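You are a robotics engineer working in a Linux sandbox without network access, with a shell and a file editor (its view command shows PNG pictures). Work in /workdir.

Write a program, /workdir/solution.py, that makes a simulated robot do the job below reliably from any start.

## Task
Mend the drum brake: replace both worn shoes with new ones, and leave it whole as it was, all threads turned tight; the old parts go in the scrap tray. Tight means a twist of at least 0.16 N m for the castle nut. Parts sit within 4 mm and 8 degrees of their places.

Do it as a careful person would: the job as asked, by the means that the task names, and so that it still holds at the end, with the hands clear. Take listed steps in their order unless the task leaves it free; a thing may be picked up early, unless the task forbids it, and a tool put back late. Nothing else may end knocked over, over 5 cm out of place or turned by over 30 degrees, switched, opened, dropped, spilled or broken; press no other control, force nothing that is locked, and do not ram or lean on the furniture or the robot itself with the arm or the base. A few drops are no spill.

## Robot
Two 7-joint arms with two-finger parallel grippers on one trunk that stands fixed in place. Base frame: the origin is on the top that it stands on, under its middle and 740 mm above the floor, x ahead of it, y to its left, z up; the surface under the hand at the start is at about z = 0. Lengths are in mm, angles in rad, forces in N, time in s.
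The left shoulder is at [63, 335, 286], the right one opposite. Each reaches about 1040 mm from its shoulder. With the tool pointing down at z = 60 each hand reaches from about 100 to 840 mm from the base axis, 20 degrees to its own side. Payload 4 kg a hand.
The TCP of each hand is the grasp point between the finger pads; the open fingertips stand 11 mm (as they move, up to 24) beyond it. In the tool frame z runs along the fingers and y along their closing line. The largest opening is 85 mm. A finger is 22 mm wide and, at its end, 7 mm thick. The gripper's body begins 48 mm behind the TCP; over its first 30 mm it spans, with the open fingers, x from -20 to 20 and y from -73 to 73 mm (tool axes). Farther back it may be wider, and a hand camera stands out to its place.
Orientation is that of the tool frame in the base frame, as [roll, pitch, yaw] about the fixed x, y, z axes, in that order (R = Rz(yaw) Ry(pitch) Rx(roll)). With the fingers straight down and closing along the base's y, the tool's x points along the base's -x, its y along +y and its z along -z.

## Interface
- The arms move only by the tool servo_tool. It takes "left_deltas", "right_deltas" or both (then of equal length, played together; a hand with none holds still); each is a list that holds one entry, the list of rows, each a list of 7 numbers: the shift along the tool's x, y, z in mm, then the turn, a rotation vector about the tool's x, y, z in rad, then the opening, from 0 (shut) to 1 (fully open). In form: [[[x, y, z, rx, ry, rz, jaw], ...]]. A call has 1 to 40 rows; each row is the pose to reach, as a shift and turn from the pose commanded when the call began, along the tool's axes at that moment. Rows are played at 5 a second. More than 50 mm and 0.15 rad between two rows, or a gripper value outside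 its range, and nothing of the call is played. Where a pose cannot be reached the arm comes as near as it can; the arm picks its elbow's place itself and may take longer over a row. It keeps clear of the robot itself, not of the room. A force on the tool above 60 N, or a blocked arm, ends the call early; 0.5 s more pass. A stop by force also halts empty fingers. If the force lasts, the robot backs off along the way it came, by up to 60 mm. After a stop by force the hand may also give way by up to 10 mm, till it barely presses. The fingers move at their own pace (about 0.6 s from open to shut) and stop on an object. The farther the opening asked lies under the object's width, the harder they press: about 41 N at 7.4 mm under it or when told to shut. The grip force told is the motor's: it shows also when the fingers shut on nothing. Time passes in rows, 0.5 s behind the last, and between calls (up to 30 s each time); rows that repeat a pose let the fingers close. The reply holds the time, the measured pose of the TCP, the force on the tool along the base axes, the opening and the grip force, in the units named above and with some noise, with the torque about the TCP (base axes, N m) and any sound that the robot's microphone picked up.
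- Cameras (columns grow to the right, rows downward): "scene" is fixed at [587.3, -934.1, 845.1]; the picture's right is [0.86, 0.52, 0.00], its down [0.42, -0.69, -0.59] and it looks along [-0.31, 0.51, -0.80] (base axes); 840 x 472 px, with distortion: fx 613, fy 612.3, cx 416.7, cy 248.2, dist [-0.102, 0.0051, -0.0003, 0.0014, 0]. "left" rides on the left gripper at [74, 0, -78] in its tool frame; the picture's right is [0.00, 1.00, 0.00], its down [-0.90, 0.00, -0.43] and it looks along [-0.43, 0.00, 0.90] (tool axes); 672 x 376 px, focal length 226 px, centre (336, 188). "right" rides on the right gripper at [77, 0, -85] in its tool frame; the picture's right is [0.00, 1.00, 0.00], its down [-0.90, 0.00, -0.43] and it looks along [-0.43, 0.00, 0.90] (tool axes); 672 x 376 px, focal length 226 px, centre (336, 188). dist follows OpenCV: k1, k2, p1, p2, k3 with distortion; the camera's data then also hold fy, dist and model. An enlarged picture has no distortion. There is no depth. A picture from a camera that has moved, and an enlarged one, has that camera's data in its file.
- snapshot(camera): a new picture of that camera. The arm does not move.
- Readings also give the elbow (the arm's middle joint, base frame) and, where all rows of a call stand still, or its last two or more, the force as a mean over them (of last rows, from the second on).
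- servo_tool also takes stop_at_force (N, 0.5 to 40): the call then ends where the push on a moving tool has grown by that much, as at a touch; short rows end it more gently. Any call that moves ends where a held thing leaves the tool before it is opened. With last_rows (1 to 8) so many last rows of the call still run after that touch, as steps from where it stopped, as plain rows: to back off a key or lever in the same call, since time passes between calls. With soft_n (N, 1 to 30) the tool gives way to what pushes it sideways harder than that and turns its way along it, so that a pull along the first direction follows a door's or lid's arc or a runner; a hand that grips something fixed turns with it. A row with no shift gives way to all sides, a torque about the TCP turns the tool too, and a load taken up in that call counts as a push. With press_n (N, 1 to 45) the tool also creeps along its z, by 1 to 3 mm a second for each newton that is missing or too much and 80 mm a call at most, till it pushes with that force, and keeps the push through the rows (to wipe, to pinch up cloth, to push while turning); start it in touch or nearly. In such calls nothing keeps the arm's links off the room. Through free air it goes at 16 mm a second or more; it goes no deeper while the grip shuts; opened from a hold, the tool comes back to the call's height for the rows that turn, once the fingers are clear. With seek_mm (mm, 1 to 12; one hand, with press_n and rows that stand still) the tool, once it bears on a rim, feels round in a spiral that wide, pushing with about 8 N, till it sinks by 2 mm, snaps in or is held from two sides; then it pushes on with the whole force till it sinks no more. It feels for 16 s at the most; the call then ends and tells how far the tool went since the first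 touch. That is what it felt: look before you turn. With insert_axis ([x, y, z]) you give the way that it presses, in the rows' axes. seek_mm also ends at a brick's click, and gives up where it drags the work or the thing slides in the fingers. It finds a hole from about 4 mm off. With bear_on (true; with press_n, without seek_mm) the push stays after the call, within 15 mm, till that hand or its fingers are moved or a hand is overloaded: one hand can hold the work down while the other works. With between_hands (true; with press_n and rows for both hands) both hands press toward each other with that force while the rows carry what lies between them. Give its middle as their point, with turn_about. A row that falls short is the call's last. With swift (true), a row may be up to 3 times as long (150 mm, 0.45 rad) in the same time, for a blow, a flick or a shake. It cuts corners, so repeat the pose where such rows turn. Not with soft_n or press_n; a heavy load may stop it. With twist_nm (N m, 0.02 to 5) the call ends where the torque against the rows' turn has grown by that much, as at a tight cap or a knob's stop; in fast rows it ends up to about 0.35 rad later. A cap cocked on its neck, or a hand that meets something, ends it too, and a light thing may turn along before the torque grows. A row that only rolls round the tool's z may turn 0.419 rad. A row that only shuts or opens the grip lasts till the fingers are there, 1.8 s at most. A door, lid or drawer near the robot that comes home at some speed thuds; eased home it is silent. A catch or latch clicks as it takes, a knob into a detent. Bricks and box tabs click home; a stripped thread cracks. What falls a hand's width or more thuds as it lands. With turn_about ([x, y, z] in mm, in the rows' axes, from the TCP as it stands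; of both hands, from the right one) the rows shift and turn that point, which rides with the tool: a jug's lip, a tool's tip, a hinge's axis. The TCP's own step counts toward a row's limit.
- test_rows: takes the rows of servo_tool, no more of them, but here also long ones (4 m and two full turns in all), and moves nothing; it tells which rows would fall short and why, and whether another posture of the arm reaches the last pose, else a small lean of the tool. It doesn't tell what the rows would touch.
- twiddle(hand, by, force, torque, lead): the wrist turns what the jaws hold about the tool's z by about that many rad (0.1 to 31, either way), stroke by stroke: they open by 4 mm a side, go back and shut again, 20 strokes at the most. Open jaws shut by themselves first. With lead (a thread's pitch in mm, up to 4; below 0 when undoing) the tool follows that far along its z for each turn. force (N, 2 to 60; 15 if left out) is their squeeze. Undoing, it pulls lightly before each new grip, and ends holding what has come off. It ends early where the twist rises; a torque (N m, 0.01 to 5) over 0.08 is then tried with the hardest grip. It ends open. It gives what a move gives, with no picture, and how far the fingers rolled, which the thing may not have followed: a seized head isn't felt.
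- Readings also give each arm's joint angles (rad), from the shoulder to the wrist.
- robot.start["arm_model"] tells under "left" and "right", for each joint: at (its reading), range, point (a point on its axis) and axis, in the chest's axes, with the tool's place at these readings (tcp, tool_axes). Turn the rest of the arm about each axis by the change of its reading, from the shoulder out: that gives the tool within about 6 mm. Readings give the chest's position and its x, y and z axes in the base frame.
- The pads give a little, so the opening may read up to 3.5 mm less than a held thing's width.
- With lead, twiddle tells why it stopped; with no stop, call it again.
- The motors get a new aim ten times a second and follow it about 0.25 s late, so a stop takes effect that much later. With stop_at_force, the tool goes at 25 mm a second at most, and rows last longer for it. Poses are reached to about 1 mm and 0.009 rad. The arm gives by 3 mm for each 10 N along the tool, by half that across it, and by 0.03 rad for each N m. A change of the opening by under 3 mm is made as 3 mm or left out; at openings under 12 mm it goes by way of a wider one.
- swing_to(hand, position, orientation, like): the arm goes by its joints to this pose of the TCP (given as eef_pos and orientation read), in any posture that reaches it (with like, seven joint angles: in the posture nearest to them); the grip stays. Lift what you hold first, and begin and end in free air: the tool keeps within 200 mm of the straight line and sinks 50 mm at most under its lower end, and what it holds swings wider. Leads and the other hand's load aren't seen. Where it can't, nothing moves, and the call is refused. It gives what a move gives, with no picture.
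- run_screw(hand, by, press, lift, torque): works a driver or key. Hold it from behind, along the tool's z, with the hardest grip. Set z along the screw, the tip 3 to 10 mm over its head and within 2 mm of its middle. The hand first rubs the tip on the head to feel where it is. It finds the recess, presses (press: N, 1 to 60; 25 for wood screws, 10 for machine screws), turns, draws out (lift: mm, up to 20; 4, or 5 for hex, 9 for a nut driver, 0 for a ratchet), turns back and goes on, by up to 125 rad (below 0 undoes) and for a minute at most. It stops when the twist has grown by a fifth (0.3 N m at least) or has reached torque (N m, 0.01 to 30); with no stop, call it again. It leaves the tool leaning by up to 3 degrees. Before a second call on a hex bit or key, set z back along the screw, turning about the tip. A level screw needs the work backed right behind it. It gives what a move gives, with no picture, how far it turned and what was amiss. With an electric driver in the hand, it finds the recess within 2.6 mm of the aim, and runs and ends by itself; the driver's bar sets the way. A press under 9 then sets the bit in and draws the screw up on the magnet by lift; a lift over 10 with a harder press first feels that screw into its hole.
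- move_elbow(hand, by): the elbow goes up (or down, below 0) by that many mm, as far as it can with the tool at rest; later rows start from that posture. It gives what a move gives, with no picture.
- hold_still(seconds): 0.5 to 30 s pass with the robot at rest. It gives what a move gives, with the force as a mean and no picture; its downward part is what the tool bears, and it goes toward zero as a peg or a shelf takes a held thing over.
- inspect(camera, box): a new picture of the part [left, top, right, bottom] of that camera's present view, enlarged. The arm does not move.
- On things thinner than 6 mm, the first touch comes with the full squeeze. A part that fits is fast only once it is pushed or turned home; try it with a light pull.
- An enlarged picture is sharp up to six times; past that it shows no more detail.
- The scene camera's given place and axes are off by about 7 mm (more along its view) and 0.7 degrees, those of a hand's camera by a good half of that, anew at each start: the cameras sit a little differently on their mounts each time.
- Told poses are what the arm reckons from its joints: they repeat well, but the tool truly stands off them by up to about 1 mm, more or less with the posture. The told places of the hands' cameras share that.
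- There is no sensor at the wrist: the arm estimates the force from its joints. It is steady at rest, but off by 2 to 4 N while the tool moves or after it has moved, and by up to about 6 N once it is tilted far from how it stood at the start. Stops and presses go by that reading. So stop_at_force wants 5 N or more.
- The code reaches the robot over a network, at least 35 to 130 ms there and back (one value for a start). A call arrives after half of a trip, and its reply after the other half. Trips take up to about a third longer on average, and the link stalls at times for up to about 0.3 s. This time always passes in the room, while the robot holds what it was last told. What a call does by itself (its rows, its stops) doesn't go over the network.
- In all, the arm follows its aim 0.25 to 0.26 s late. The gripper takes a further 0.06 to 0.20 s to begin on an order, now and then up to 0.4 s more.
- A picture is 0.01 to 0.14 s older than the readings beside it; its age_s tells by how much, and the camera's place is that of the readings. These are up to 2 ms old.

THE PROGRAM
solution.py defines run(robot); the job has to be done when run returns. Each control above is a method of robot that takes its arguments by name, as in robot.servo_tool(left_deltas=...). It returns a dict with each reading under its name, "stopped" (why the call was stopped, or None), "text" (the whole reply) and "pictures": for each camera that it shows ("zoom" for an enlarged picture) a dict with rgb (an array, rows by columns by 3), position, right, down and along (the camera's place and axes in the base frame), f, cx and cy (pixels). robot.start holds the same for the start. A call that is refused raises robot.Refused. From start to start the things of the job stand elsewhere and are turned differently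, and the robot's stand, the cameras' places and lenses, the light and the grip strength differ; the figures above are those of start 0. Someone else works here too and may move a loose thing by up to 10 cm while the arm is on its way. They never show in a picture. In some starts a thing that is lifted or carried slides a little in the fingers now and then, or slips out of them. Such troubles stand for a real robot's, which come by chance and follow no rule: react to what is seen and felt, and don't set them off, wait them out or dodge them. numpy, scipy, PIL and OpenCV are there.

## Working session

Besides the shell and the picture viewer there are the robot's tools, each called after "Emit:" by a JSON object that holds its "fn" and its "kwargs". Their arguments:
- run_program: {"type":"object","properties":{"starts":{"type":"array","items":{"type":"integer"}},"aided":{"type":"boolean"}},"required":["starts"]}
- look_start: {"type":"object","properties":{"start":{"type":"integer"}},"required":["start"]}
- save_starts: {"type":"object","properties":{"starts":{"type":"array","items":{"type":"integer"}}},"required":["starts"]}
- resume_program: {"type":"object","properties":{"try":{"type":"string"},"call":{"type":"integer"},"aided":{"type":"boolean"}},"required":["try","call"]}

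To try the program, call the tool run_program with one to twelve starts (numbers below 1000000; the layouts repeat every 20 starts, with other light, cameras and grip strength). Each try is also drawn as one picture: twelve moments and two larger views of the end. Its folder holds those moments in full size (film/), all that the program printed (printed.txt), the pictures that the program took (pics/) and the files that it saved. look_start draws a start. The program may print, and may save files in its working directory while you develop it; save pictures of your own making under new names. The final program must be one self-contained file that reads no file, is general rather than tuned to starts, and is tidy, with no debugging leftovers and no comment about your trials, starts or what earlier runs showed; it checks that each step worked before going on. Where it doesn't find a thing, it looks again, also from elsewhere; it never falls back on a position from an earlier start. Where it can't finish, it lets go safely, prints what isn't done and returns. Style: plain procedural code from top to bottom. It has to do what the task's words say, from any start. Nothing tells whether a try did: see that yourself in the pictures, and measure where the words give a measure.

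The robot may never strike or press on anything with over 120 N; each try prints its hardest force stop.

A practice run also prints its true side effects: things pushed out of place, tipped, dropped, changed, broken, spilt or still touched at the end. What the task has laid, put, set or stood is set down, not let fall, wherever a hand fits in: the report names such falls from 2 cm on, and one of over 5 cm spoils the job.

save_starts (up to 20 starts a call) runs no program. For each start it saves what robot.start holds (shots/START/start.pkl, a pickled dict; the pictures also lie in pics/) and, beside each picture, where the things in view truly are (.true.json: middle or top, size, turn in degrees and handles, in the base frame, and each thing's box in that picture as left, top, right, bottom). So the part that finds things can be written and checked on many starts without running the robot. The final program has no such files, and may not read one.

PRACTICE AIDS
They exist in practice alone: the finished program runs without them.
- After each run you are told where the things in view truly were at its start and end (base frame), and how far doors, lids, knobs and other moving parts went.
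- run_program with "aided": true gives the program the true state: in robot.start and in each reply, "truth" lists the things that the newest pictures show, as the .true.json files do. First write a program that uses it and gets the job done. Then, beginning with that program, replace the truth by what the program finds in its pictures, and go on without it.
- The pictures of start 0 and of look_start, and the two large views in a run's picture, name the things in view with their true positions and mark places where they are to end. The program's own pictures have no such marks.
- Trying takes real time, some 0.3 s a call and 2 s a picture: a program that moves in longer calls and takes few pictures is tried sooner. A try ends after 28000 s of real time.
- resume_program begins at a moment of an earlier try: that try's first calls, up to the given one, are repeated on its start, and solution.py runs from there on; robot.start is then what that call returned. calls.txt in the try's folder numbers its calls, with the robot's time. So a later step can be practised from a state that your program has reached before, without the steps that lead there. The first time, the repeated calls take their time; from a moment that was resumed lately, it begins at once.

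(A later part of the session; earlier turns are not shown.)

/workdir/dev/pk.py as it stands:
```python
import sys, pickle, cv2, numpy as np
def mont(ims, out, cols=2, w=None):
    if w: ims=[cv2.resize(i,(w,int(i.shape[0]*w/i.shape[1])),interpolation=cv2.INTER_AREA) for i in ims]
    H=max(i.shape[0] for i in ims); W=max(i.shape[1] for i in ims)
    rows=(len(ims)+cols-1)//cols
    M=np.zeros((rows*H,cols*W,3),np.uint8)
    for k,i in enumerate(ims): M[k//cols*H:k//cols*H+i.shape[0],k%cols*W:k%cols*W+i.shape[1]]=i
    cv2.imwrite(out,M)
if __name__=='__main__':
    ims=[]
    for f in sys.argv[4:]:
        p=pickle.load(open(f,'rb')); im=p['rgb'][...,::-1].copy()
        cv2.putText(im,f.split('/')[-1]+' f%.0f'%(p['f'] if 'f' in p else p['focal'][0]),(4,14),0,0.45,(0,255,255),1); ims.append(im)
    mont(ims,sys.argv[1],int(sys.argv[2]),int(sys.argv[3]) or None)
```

```bash
cd /workdir; cat src/30_vis.py src/40_move.py src/50_survey.py
```

```text
# ---------------------------------------------------------------- pictures

def make_view(picture, tool=None, opening=None):
    """A picture with its camera; a hand's picture also knows where the fingers were."""
    u, _, vt = np.linalg.svd(np.stack([picture['right'], picture['down'], picture['along']], 1))
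    told = pose(picture['position'])
    told[:3, :3] = u @ vt
    return dict(rgb=np.asarray(picture['rgb']), told=told, tool=tool, opening=opening, dist=picture.get('dist'),
                focal=np.array([picture['f'], picture.get('fy', picture['f'])]),
                centre=np.array([picture['cx'], picture['cy']]))


def camera_of(view):
    return view['told'] @ STATE['scene mount' if view['tool'] is None else 'hand mount']


def project(view, points):
    camera = camera_of(view)
    local = (np.asarray(points, float) - camera[:3, 3]) @ camera[:3, :3]
    flat = local[..., :2] / np.maximum(local[..., 2:], 1.0)
    if view['dist'] is not None:
        k1, k2, p1, p2, k3 = view['dist']
        x, y = flat[..., 0], flat[..., 1]
        r2 = np.minimum(x * x + y * y, 1.6)
        gain = 1 + r2 * (k1 + r2 * (k2 + r2 * k3))
        flat = np.stack([x * gain + 2 * p1 * x * y + p2 * (r2 + 2 * x * x),
                         y * gain + 2 * p2 * x * y + p1 * (r2 + 2 * y * y)], -1)
    return flat * view['focal'] + view['centre']


def sample(image, pixels):
    """The image's values at pixels of any shape."""
    flat = pixels.reshape(-1, 2).astype(np.float32)
    padded = np.resize(flat, (len(flat) // 512 + 1, 512, 2))
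    values = cv2.remap(image, padded, None, cv2.INTER_LINEAR, borderMode=cv2.BORDER_REPLICATE)
    values = values.reshape(len(padded) * 512, -1)
    return values[:len(flat)].reshape(*pixels.shape[:-1], values.shape[1])


def pixel_size(view, point):
    """How many mm one pixel covers at a point."""
    camera = camera_of(view)
    return float((np.asarray(point) - camera[:3, 3]) @ camera[:3, 2] / view['focal'][0])


def finger_mask(view):
    """The pixels that the hand's own fingers cover."""
    if 'fingers' not in view:
        mask = np.zeros(view['rgb'].shape[:2], np.uint8)
        for s in finger_solids(view['opening']) if view['tool'] is not None else ():
            corners = np.array([[*c, z] for c in s['corners'] for z in s['z']]) @ s['axes'].T
            hull = cv2.convexHull(project(view, carry(view['tool'], corners)).clip(-2e4, 2e4).astype(np.int32))
            cv2.fillConvexPoly(mask, hull, 255)
        view['fingers'] = mask
    return view['fingers']


def unhidden(view, pixels):
    """Which pixels lie inside the picture and beside the fingers."""
    inside = ((pixels > 4) & (pixels < np.array(view['rgb'].shape[1::-1]) - 5)).all(-1)
    return inside & (sample(finger_mask(view), pixels)[..., 0] == 0)


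def in_sight(view, points, things):
    """Which points the camera sees past the fingers and past the things, given as (solids, pose)."""
    seen = unhidden(view, project(view, points))
    ways = camera_of(view)[:3, 3] - points
    ways /= np.linalg.norm(ways, axis=1, keepdims=True)
    steps = np.concatenate([[0.6, 1.2, 2, 3, 4.2, 5.5], np.arange(7, 40, 2.0), np.arange(42, 125, 4.0)])
    for solids, T in things:
        rays = points[seen, None] + ways[seen, None] * steps[:, None]
        seen[seen] = (distance(solids, carry(np.linalg.inv(T), rays)) > np.minimum(0.1 * steps - 0.2, 0.4)).all(1)
    return seen


def shades(view):
    """The picture smoothed, and scaled so that edges in dark and in bright parts count alike."""
    if 'shades' not in view:
        view['shades'] = np.log(cv2.GaussianBlur(view['rgb'].astype(np.float32), (0, 0), 0.9) + 45)
    return view['shades']


def slopes(image):
    return [cv2.Sobel(image, cv2.CV_32F, 1 - k, k, scale=0.125) for k in (0, 1)]


def trace(view, solids, T, others=(), gap=None):
    """The visible edge points of a part in its own frame, with their normals in the picture."""
    size = pixel_size(view, T[:3, 3])
    eye = carry(np.linalg.inv(T), camera_of(view)[:3, 3])
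    points, ways, extra = edges(solids, eye, gap or max(0.8, 7 * size))
    here = project(view, carry(T, points))
    along = project(view, carry(T, points + 0.5 * ways)) - here
    length = np.linalg.norm(along, axis=1)
    keep = in_sight(view, carry(T, points), [(solids, T), *others]) & (length * size > 0.1)
    return dict(view=view, points=points[keep], normals=(along[keep] / length[keep, None])[:, ::-1] * [-1, 1],
                size=size, extra=extra[keep])


def profiles(line, pixels, reach):
    """The edge strength across each traced point, at every pixel from -reach to reach."""
    normals = line['normals'][:, None, None]
    spots = pixels[:, None, None] + np.arange(-reach, reach + 1)[:, None, None] * normals \
        + np.array([-1.5, 0, 1.5])[:, None] * normals[..., ::-1] * [1, -1]
    gx, gy = (sample(g, spots).mean(2) for g in slopes(shades(line['view'])))
    across = np.linalg.norm(gx * normals[:, 0, :, :1] + gy * normals[:, 0, :, 1:], axis=-1)
    sideways = np.linalg.norm(gx * normals[:, 0, :, 1:] - gy * normals[:, 0, :, :1], axis=-1)
    return np.maximum(across - 0.7 * sideways, 0)


def nearest_peaks(strength, width):
    """For each profile the offset of its most likely edge, and how clear that edge is."""
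    reach = strength.shape[1] // 2
    middle, before, after = strength[:, 1:-1], strength[:, :-2], strength[:, 2:]
    offsets = np.arange(1 - reach, reach) + 0.5 * (after - before) / np.maximum(2 * middle - before - after, 1e-6)
    clear = np.where((middle >= before) & (middle > after), middle ** 2 / (middle ** 2 + 0.02 ** 2), 0)
    best = (clear * middle ** 0.3 * np.exp(-0.5 * (offsets / width) ** 2)).argmax(1)
    rows = np.arange(len(best))
    return np.where(clear[rows, best] > 0, offsets[rows, best], 0), clear[rows, best]


def sensitivity(lines, place, x):
    """Where place(x) draws the traced points, and how far each moves across its edge with each unknown."""
    here = place(x)
    moved = [place(x + 0.02 * step) for step in np.eye(len(x))]
    return here, [np.stack([((m[k] - here[k]) * line['normals']).sum(1) / 0.02 for m in moved], 1)
                  for k, line in enumerate(lines)]


def sweep(lines, place, x, trials):
    """Of the trial steps from x, the one that lays the traced points best on edges."""
    here, rates = sensitivity(lines, place, x)
    total = np.zeros(len(trials))
    for line, pixels, rate in zip(lines, here, rates):
        if len(pixels):
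            every = max(1, len(pixels) // 350)
            offsets = np.rint(rate[::every].astype(np.float32) @ trials.T.astype(np.float32)).astype(np.int32)
            reach = int(np.abs(offsets).max()) + 1
            strength = maximum_filter1d(profiles(line, pixels, reach)[::every], 1 + 2 * int(0.35 / line['size']), axis=1)
            strength = (strength / (strength + 0.04)).astype(np.float32)
            total += np.take_along_axis(strength, offsets + reach, 1).sum(0) * every
    return x + trials[total.argmax()]


def settle(lines, place, x, spread, widths=(1.0, 0.6, 0.4, 0.25, 0.25)):
    """Refine the unknowns x until the traced points lie on edges. Also gives the share of points that do."""
    start, share = np.array(x, float), 0.0
    for width in widths:
        here, rates = sensitivity(lines, place, x)
        misses, clear, scales = [], [], []
        for line, pixels in zip(lines, here):
            scale = max(width / line['size'], 1.0 + width)
            offsets, quality = nearest_peaks(profiles(line, pixels, int(2.5 * scale) + 2), scale)
            misses.append(offsets / scale)
            clear.append(quality)
            scales.append(np.full(len(pixels), scale))
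        misses, clear = np.concatenate(misses), np.concatenate(clear)
        if len(misses) < 12:
            return x, 0.0
        A, step = np.vstack(rates) / np.concatenate(scales)[:, None], np.zeros(len(x))
        for _ in range(5):
            weights = clear / (1 + ((misses - A @ step) / 0.6) ** 2) ** 2
            step = np.linalg.solve(A.T @ (A * weights[:, None]) + np.diag(1 / np.square(spread)),
                                   A.T @ (weights * misses) + (start - x) / np.square(spread))
        x = x + step
        share = float(np.mean(clear * (np.abs(misses - A @ step) < 1.0)))
    return x, share


def lattice(reaches, steps):
    axes = [np.arange(-int(r / s), int(r / s) + 1) * s for r, s in zip(reaches, steps)]
    return np.stack(np.meshgrid(*axes, indexing='ij'), -1).reshape(-1, len(axes)).astype(float)


def fit(views, solids, T, frame, reach, others=()):
    """Fit a part's pose to the pictures. reach bounds its three shifts and three turns, along the axes of frame."""
    free = np.flatnonzero(reach)
    reach = np.array(reach, float)[free]

    def moved(x):
        step = np.zeros(6)
        step[free] = x
        return frame @ nudge(step) @ np.linalg.inv(frame) @ T

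    def place(x):
        return [project(line['view'], carry(moved(x), line['points'])) for line in lines]

    x = np.zeros(len(free))
    lines = [trace(view, solids, T, others) for view in views]
    if sum(len(line['points']) for line in lines) < 12:
        return T, 0.0
    size = max(np.linalg.norm(carry(np.linalg.inv(frame) @ T, line['points']), axis=1).max(initial=1) for line in lines)
    steps = np.where(free < 3, 0.7, 0.7 * 57 / size)
    steps *= max(1, (np.prod(2 * (reach // steps) + 1) / 20000) ** (1 / len(free)))
    x = sweep(lines, place, x, lattice(reach, steps))
    lines = [trace(view, solids, moved(x), others) for view in views]
    x, share = settle(lines, place, x, reach)
    return moved(x), share


def ground_grid(centre, reach, grid, z=0.0):
    """Points of a level square round centre, indexed by their steps along y and x."""
    steps = np.arange(-int(reach / grid), int(reach / grid) + 1) * grid
    return np.stack(np.broadcast_arrays(centre[0] + steps, centre[1] + steps[:, None], z), -1).astype(np.float32)


def edge_field(views, points):
    """How clearly the pictures show an edge at each point of a level grid, and twice its direction, as a complex number."""
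    total, count = 0, 0
    for view in views:
        pixels = project(view, points)
        gx, gy = slopes(sample(shades(view), pixels))
        seen = unhidden(view, pixels)
        total = total + seen * ((gx + 1j * gy) ** 2).sum(-1) / ((gx * gx + gy * gy).sum(-1) + 0.04 ** 2)
        count = count + seen
    return (total / np.maximum(count, min(len(views), 2))).astype(np.complex64)


def spot(views, solids, poses, centre, reach, grid, count=1):
    """The best matches of a part anywhere within reach of centre, as (score, pose). poses give its turns and heights."""
    points, ways, _ = edges(solids, 500 * UP, 3 * grid)
    border = int(np.linalg.norm(carry(poses[0], points)[:, :2], axis=1).max() / grid) + 4
    places = ground_grid(centre, reach, grid)
    size, fields = len(places), {}
    best, which = np.full((size, size), -1, np.float32), np.zeros((size, size), int)
    for number, T in enumerate(poses):
        shown, directions = carry(T, points), ways @ T[:3, :3].T
        keep = (np.abs(directions[:, 2]) < 0.5) & (distance(solids, points + 3 * T[2, :3]) > 0)
        score = np.zeros((size, size), np.float32)
        for (x, y, z), (dx, dy, _) in zip(shown[keep] / grid, directions[keep]):
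            level, sector = round(z / 2), round(math.atan2(dy, dx) / math.pi * 12 + 6) % 12
            if level not in fields:
                field = edge_field(views, ground_grid(centre, (size // 2 + border + 0.5) * grid, grid, 2 * level * grid))
                fields[level] = [(field * np.exp(-1j * k * math.pi / 6)).real.astype(np.float32) for k in range(12)]
            row, column = np.clip([border + round(y), border + round(x)], 0, 2 * border)
            score += fields[level][sector][row:row + size, column:column + size]
        score /= max(keep.sum(), 1)
        which[score > best] = number
        best = np.maximum(best, score)
    matches = []
    for _ in range(count):
        at = np.unravel_index(best.argmax(), best.shape)
        matches.append((float(best[at]), shifted(poses[which[at]], places[at])))
        best[np.linalg.norm(places - places[at], axis=-1) < max(15, 0.4 * border * grid)] = -1
    return matches


# ---------------------------------------------------------------- moving the arm

SHOULDER = np.array([60.0, -330.0, 286.0])
HAND_LENGTH = 309.5
FINGERS_DOWN = pose(pitch=180)
HAND_CAMERA = pose((77, 0, -85), 90, 0, -25.5)


def note(reply):
    """Keep the readings of a reply."""
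    STATE['tool'] = pose(reply['right_eef_pos'], *np.degrees(reply['right_orientation'])[::-1])
    STATE['width'] = reply['right_width']
    STATE['force'] = np.array(reply['right_ft_force'])
    STATE['wrist roll'] = math.degrees(reply['right_joint angles'][6])
    return reply


def posture(T):
    """The wrist's distance from the shoulder, and how far the hand is twisted from facing the arm's foot."""
    wrist = T[:3, 3] - HAND_LENGTH * T[:3, 2] - SHOULDER
    heading = spin_between(FINGERS_DOWN, T)
    return np.linalg.norm(wrist), wrap(heading - math.degrees(math.atan2(wrist[1], wrist[0])) - 180)


def spin_between(A, B):
    """The part of the turn from A to B that is about the vertical."""
    change = B[:3, :3] @ A[:3, :3].T
    return math.degrees(math.atan2(change[1, 0] - change[0, 1], change[0, 0] + change[1, 1]))


def upright(position, twist):
    """The tool's pose with the fingers straight down and the hand twisted by that much."""
    x, y = position[:2] - SHOULDER[:2]
    return pose(position, math.degrees(math.atan2(y, x)) + 180 + twist) @ FINGERS_DOWN


def way(A, B, step=40.0, turn=8.0):
    """Poses from A to B. The hand turns the way round that keeps the wrist's roll within its range."""
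    spin = spin_between(A, B)
    lean = Rotation.from_matrix(pose(yaw=-spin)[:3, :3] @ B[:3, :3] @ A[:3, :3].T).as_rotvec(degrees=True)

    def poses(spin, count):
        return [pose(A[:3, 3] + t * (B[:3, 3] - A[:3, 3]), t * spin) @ nudge([0, 0, 0, *(t * lean)]) @ shifted(A, -A[:3, 3])
                for t in np.arange(count + 1) / count]

    rolls = np.unwrap([posture(T)[1] for T in poses(spin, 12)], period=360)
    spin -= 360 * round(rolls[-1] / 360) + 360 * round((STATE['wrist roll'] - rolls[0]) / 360)
    return poses(spin, math.ceil(max(np.linalg.norm(B[:3, 3] - A[:3, 3]) / step, math.hypot(spin, *lean) / turn, 1)))[1:]


def play(robot, path, **options):
    """Move the hand through the poses. Gives why it stopped early, or None."""
    path = path + path[-1:]
    for first in range(0, len(path), 20):
        rows = []
        for T in path[first:first + 20]:
            step = np.linalg.inv(STATE['aim']) @ T
            rows.append([*step[:3, 3].tolist(), *Rotation.from_matrix(step[:3, :3]).as_rotvec().tolist(), STATE['jaw'] / 85])
        reply = note(robot.servo_tool(right_deltas=[rows], **options))
        STATE['aim'] = T
        if reply['stopped'] or 'out of reach' in reply['text']:
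            STATE['aim'] = STATE['tool']
            return reply['stopped'] or 'out of reach'
    miss = np.linalg.inv(T) @ STATE['tool']
    trust = 0.4 if np.linalg.norm(miss[:3, 3]) < 2.5 else 1.0
    STATE['aim'] = T @ nudge(trust * np.array([*miss[:3, 3], *Rotation.from_matrix(miss[:3, :3]).as_rotvec(degrees=True)]))
    return None


def go(robot, T, step=40.0, **options):
    return play(robot, way(STATE['aim'], T, step), **options)


def set_jaw(robot, opening):
    """Open or shut the fingers, and give the opening that they come to."""
    STATE['jaw'] = float(np.clip(opening, 0, 85))
    play(robot, [STATE['aim']])
    return STATE['width']


def look(robot, points=None, margin=6.0):
    """A picture from the hand, enlarged so that it just shows the points."""
    box = [0, 0, 672, 376]
    if points is not None:
        local = carry(np.linalg.inv(STATE['tool'] @ HAND_CAMERA @ STATE['hand mount']), np.reshape(points, (-1, 3)))
        depth = np.maximum(local[:, 2:], 20)
        pixels, border = local[:, :2] / depth * 226 + [336, 188], margin * 226 / depth
        low, high = (pixels - border).min(0), (pixels + border).max(0)
        half = np.array([336, 188]) * np.clip(((high - low) / [672, 376]).max(), 1 / 6, 1)
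        middle = np.clip((low + high) / 2, half, [672, 376] - half)
        box = np.rint([*(middle - half), *(middle + half)]).astype(int).tolist()
    reply = robot.snapshot(camera='right') if box[2] - box[0] > 640 else robot.inspect(camera='right', box=box)
    picture = reply['pictures'].get('zoom') or reply['pictures']['right']
    return make_view(picture, STATE['tool'], STATE['width'])


# ---------------------------------------------------------------- the first look round

CLOSED_BRAKE = PLATE + [dict(s, z=(s['z'][0] + STACK['drum'], s['z'][1] + STACK['drum'])) for s in DRUM[:3]]


def turns(period, step, z=0.0):
    return [pose((0, 0, z), yaw) for yaw in np.arange(0, period, step)]


def calibrate(views, T):
    """Find how the hand camera sits on its mount, and the brake with its drum, washer and nut. Gives the fit's quality."""
    seen = [fit([view], CLOSED_BRAKE, T, T, (14, 14, 12, 0, 0, 3))[0] for view in views]
    A = np.vstack([np.hstack([-view['told'][:3, :3], np.eye(3, 2)]) for view in views])
    misses, weights = np.concatenate([U[:3, 3] - T[:3, 3] for U in seen]), np.ones(len(A))
    for _ in range(6):
        x = np.linalg.lstsq(A * weights[:, None], misses * weights, rcond=None)[0]
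        weights = 1 / np.hypot(1.5, misses - A @ x)
    STATE['hand mount'] = STATE['hand mount'] @ pose(x[:3])
    WORLD['brake'] = shifted(T, (*x[3:], 0)) @ pose(yaw=np.median([yaw_of(np.linalg.inv(T) @ U) for U in seen]))
    for name, z in STACK.items():
        WORLD[name] = WORLD['brake'] @ pose((0, 0, z))
    names = ['brake', *STACK]
    for widths in ((2, 1.3, 0.8, 0.5), (0.6, 0.4, 0.25, 0.25)):
        for name, half in (('drum', 38), ('nut', 32)):
            WORLD[name] = fit(views, shape(name), WORLD[name], WORLD[name], (0, 0, 0, 0, 0, half), others(name))[0]
        mount, brake = STATE['hand mount'], WORLD['brake']
        lines = [dict(trace(view, shape(name), WORLD[name], others(name)), pose=np.linalg.inv(brake) @ WORLD[name])
                 for view in views for name in names]

        def place(x):
            STATE['hand mount'] = mount @ nudge(x[:6])
            return [project(line['view'], carry(brake @ pose(x[6:9], x[9]) @ line['pose'], line['points'])) for line in lines]

        x, share = settle(lines, place, np.zeros(10), np.array([3, 3, 3, 0.6, 0.6, 0.6, 3, 3, 0.03, 2]), widths)
        place(x)
        for name in names:
            WORLD[name] = brake @ pose(x[6:9], x[9]) @ np.linalg.inv(brake) @ WORLD[name]
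    return share
```

```bash
cd /workdir; cat dev/lib.py dev/tb.py dev/f4.py; cat dev/freefit.py dev/g1.py
```

```text
# loads the source pieces for offline work
import math, functools, glob, pickle, sys, time, numpy as np, cv2
from scipy.spatial.transform import Rotation
from scipy.ndimage import maximum_filter1d
np.set_printoptions(suppress=True, linewidth=220)
for _f in sorted(glob.glob('/workdir/src/*.py')):
    exec(compile(open(_f).read(), _f, 'exec'))
from pk import mont
def oldview(f):
    p = pickle.load(open(f, 'rb')); T = np.eye(4); T[:3, :3] = p['R']; T[:3, 3] = p['p']
    return make_view(p, T, p['w'])
def draw(view, items, k=1, fingers=False):
    im = cv2.resize(view['rgb'][..., ::-1], None, fx=k, fy=k, interpolation=cv2.INTER_CUBIC).copy()
    for n, (solids, T) in enumerate(items):
        l = trace(view, solids, T, [it for m, it in enumerate(items) if m != n], gap=max(0.4, 5 * pixel_size(view, T[:3, 3]) / k))
        for u in project(view, carry(T, l['points'])):
            cv2.circle(im, tuple(((u + 0.5) * k * 16 - 8).astype(int)), 12, (255, 0, 255), -1, cv2.LINE_AA, 4)
    if fingers:
        cs, _ = cv2.findContours(cv2.resize(finger_mask(view), None, fx=k, fy=k), cv2.RETR_LIST, cv2.CHAIN_APPROX_NONE); cv2.drawContours(im, cs, -1, (0, 255, 255), 1)
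    return im
def newview(f):
    return pickle.load(open(f, 'rb'))
def views(run):
    return {int(f.split('/')[-1][1:3]): newview(f) for f in sorted(glob.glob(f'/workdir/runs/{run}*/v*.pkl'))}
import json
def truth(n):
    T = {}
    for c in ('scene', 'right', 'left'):
        for t in json.load(open(f'/workdir/shots/{n}/pics/000_{c}.true.json'))['things']:
            T[(t['name'], str(t.get('centre', t.get('top'))))] = t
    return list(T.values())
def true_of(n, name):
    return [t for t in truth(n) if name in t['name']]
SET = [0, 2, 4, 5, 6, 7, 11, 14, 16, 17, 18, 19]
# helpers for test programs
import pickle
np.set_printoptions(suppress=True, linewidth=200)
S = {'n': 0}
def begin(robot, jaw=None):
    S['robot'] = robot
    note(robot.start if 'right_eef_pos' in robot.start else robot.hold_still(seconds=0.5))
    STATE['aim'] = STATE['tool']; STATE['jaw'] = min(85, STATE['width']) if jaw is None else jaw
    for name in ('servo_tool', 'twiddle', 'inspect', 'snapshot', 'hold_still'):
        def hook(f):
            def g(*a, **k):
                r = f(*a, **k); S['last'] = r
                if 'truth' in r and r['pictures']: S['truth'] = r['truth']
                if 'right_eef_pos' in r: S['r'] = r
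                return r
            return g
        setattr(robot, name, hook(getattr(robot, name)))
def show(tag):
    r = S['r']; e = STATE['tool'][:3, 3] - STATE['aim'][:3, 3]
    extra = [l for l in r['text'].split('\n') if not l.startswith(('left_', 'right_', 'clock', 'chest', 'right joints', 'stopped'))]
    print(tag, 't', r['clock'], 'p', r['right_eef_pos'], 'e', e.round(1), 'F', r['right_ft_force'], 'M', r['right_moment'], 'w', r['right_width'], 'g', r['right_grip_force'], 'j7 %.0f/%.0f' % (STATE['wrist roll'], posture(STATE['tool'])[1]), (r['stopped'] or '')[:60], extra or '')
def tr(*names):
    for t in S.get('truth', []):
        if any(n in t['name'] for n in names): print('      T', t['name'], t.get('centre'), 'yaw', t['yaw'], 'tilt', t.get('tilt'), t.get('foot_top_z'))
def keep(view, tag=''):
    S['n'] += 1
    pickle.dump({k: v for k, v in view.items() if k not in ('shades', 'fingers')}, open('v%02d%s.pkl' % (S['n'], tag), 'wb'))
    return view
def ball(P, r):
    return np.asarray(P, float) + r * np.vstack([np.eye(3), -np.eye(3)])
def hand(P, h, pitch=0, roll=0):
    return pose(P, h) @ FINGERS_DOWN @ pose(roll=roll) @ pose(pitch=pitch)
def up(T, z): return shifted(T, (0, 0, z))
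def at_z(T, z): return up(T, z - T[2, 3])
def cloud(solids, T):
    return carry(T, edges(solids, np.array([0, 0, 500.0]), 10)[0])
def say(T):
    return '%s yaw %.1f tilt %.1f' % (T[:3, 3].round(1), yaw_of(T), tilt_of(T))
def rest_fit(solids, T, others=(), reach=(4, 4, 0, 0, 0, 6), tag='', mid=(0, 0, 0)):
    v = keep(look(S['robot'], cloud(solids, T)), tag)
    T, q = fit([v], solids, T, pose(carry(T, mid)), reach, others); print('   fit', tag, say(T), 'q %.2f' % q); return T
def held_fit(solids, G, tag=''):
    T = STATE['tool'] @ np.linalg.inv(G)
    v = keep(look(S['robot'], cloud(solids, T)), tag)
    T2, q = fit([v], solids, T, STATE['tool'] @ pose((0, 0, 20)), (2, 1, 2, 2, 3, 2))
    D = np.linalg.inv(STATE['tool'] @ pose((0, 0, 20))) @ T2 @ np.linalg.inv(T) @ STATE['tool'] @ pose((0, 0, 20))
    print('   held', tag, D[:3, 3].round(2), Rotation.from_matrix(D[:3, :3]).as_rotvec(degrees=True).round(1), 'q %.2f' % q)
    return np.linalg.inv(T2) @ STATE['tool']
def grasp(P, h, pitch, roll, back):
    return hand(P, h, pitch, roll) @ pose((0, 0, -back))
def run(robot):
    begin(robot, 85); R = robot
    C = np.array([t['centre'] for t in robot.start['truth'] if 'drum' in t['name']][0]) * [1, 1, 0] + np.random.default_rng(int(robot.start['right_eef_pos'][0])).normal(0, 8, 3) * [1, 1, 0]
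    for tw in (-135, -45, 45, 135):
        go(R, upright(C + 300 * UP, tw)); keep(look(R), 'wide')
    for tw in (135, 45, -45, -135):
        go(R, upright(C + 170 * UP, tw) @ pose((-20, 0, 0))); keep(look(R, ball(C + 70 * UP, 75)), 'near')
    if abs(STATE['wrist roll'] + 135) > 30: show('odd')
from lib import *
def free_fit(views, things, mount, occl=(), view_sd=0.3, fixed=(), widths=(0.8,0.5,0.35,0.25,0.2,0.2), cam_sd=3.0, quiet=False):
    """things: list of (name, solids, T, posefree). Frees all dimensions."""
    STATE['hand mount'] = nudge(mount)
    lines = []; names = ['cam'] * 6 + ['view'] * (3 * len(views)); sd = [cam_sd] * 3 + [cam_sd/5] * 3 + [view_sd] * (3 * len(views))
    pidx = {}
    for n, (name, solids, T, pf) in enumerate(things):
        pidx[n] = len(names); names += [f'{name}#{n}.pose'] * 4; sd += list(pf)
    keys = {}
    for vi, v in enumerate(views):
        for n, (name, solids, T, pf) in enumerate(things):
            l = trace(v, solids, T, [(t[1], t[2]) for m, t in enumerate(things) if m != n] + list(occl))
            if len(l['points']) < 3: continue
            eff = []
            for P, e in zip(l['points'], l['extra']):
                s = solids[int(e[3])]; nl = e[:3] @ s['axes']; Pl = P @ s['axes']; o = []
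                side = s['axes'] @ np.array([nl[0], nl[1], 0]); k = int(e[3])
                if 'at' in s:
                    c = (Pl[:2] - s['at']) @ nl[:2] / np.linalg.norm(Pl[:2] - s['at'])
                    if s['arc'] and abs(nl[2]) < 0.5: eff.append([]); continue
                    key = 'R' if c > 0.7 else 'bore' if c < -0.7 else ('a1' if np.cross([*(Pl[:2] - s['at']), 0], nl)[2] > 0 else 'a0')
                    o.append(((name, k, key), -side if key == 'bore' else side))
                    if np.linalg.norm(s['at']) > 0: o += [((name, k, 'x'), s['axes'][:, 0]), ((name, k, 'y'), s['axes'][:, 1])]
                else:
                    j = (s['normals'] @ nl[:2]).argmax()
                    if abs(nl[2]) > 0.5: o.append(((name, k, 'side%d' % j), side))
                if abs(nl[2]) > 0.5: o.append(((name, k, 'z1' if nl[2] > 0 else 'z0'), s['axes'][:, 2]))
                eff.append(o)
            for o in eff:
                for key, _ in o:
                    if key not in keys and key not in fixed: keys[key] = len(names); names.append(key); sd.append(1.0)
            l.update(eff=eff, vi=vi, n=n); lines.append(l)
    for l in lines:
        D = np.zeros((len(l['points']), 3, len(names)), np.float32)
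        for i, o in enumerate(l['eff']):
            for key, d in o:
                if key in keys: D[i, :, keys[key]] += d
        l['D'] = D
    def place(x):
        STATE['hand mount'] = nudge(mount + x[:6]); out = []
        for l in lines:
            q = x[pidx[l['n']]:][:4]
            out.append(project(l['view'], carry(things[l['n']][2] @ pose(q[:3], q[3]), l['points'] + l['D'] @ x) + x[6 + 3 * l['vi']:][:3]))
        return out
    x, share = settle(lines, place, np.zeros(len(names)), np.array(sd), widths)
    place(x)
    if not quiet:
        print('share', round(share, 2), 'mount', (mount + x[:6]).round(2))
        print('views', [tuple(v) for v in x[6:6 + 3 * len(views)].reshape(-1, 3).round(1).tolist()])
        for n, t in enumerate(things): print(t[0], x[pidx[n]:][:4].round(2), end='; ')
        print()
        done = set()
        for name, solids, _, _ in things:
            if name in done: continue
            done.add(name)
            for k, s in enumerate(solids):
                txt = []
                for (nm, kk, key), i in keys.items():
                    if nm == name and kk == k:
                        base = {'R': s.get('radius'), 'bore': s.get('bore'), 'z0': s['z'][0], 'z1': s['z'][1], 'x': s.get('at', [0, 0])[0], 'y': s.get('at', [0, 0])[1]}.get(key, 0)
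                        if key in ('a0', 'a1'):
                            txt.append('%s %.1f' % (key, s['arc'][int(key[1])] + (1 if key == 'a1' else -1) * math.degrees(x[i] * 2 / (s['radius'] + s['bore']))))
                        else: txt.append('%s %.2f(%+.1f)' % (key, base + x[i], x[i]))
                if txt: print(' ', name, k, ' '.join(sorted(txt)))
    return mount + x[:6], [t[2] @ pose(x[pidx[n]:][:3], x[pidx[n] + 3]) for n, t in enumerate(things)]
from lib import *
def skin(solids, gap):
    out=[]
    for s in solids:
        flat,_,c=outline(s,gap); flat=np.vstack([flat]+[np.array(c).reshape(-1,2)])
        out.append(np.array([[*p,z] for z in np.linspace(*s['z'],int((s['z'][1]-s['z'][0])/gap)+2) for p in flat])@s['axes'].T)
    return np.vstack(out)
FLIP=pose(pitch=180)
def toolpose(tipmid,h,pitch,roll,w):
    T=pose(tipmid,h)@FLIP@pose(pitch=pitch)@pose(roll=roll)
    return T@pose((0,0,-tip_reach(w)))
def clear(T,cloud,things):
    return [min(distance(s,carry(np.linalg.inv(P)@T,cloud)).min(),99).round(1) for s,P in things]
I=np.eye(4)
things=[(SPINDLE,I),(ANCHORS,I),(SHOE,pose((0,0,45))),(SHOE,pose((0,0,45),180))]
cl=skin(finger_solids(19),1.5)
print('spring: pitch, shift along, tip z -> spindle, anchors, shoes')
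for pitch in (15,20,25,30):
    for s in (0,4,8):
        print(pitch,s,[ (z,[float(c) for c in clear(toolpose((s,30.2,z),0,pitch,0,12),cl,things)]) for z in (62,64,65.5)])
print('shoe')
cl=skin(finger_solids(17),1.5)
for pitch in (0,10,14,18,22,26):
    print(pitch,[(z,[float(c) for c in clear(toolpose((57.2,0,45+z),90,pitch,0,9),cl,things[:1]+things[2:3])]) for z in (9,11,13)])
```

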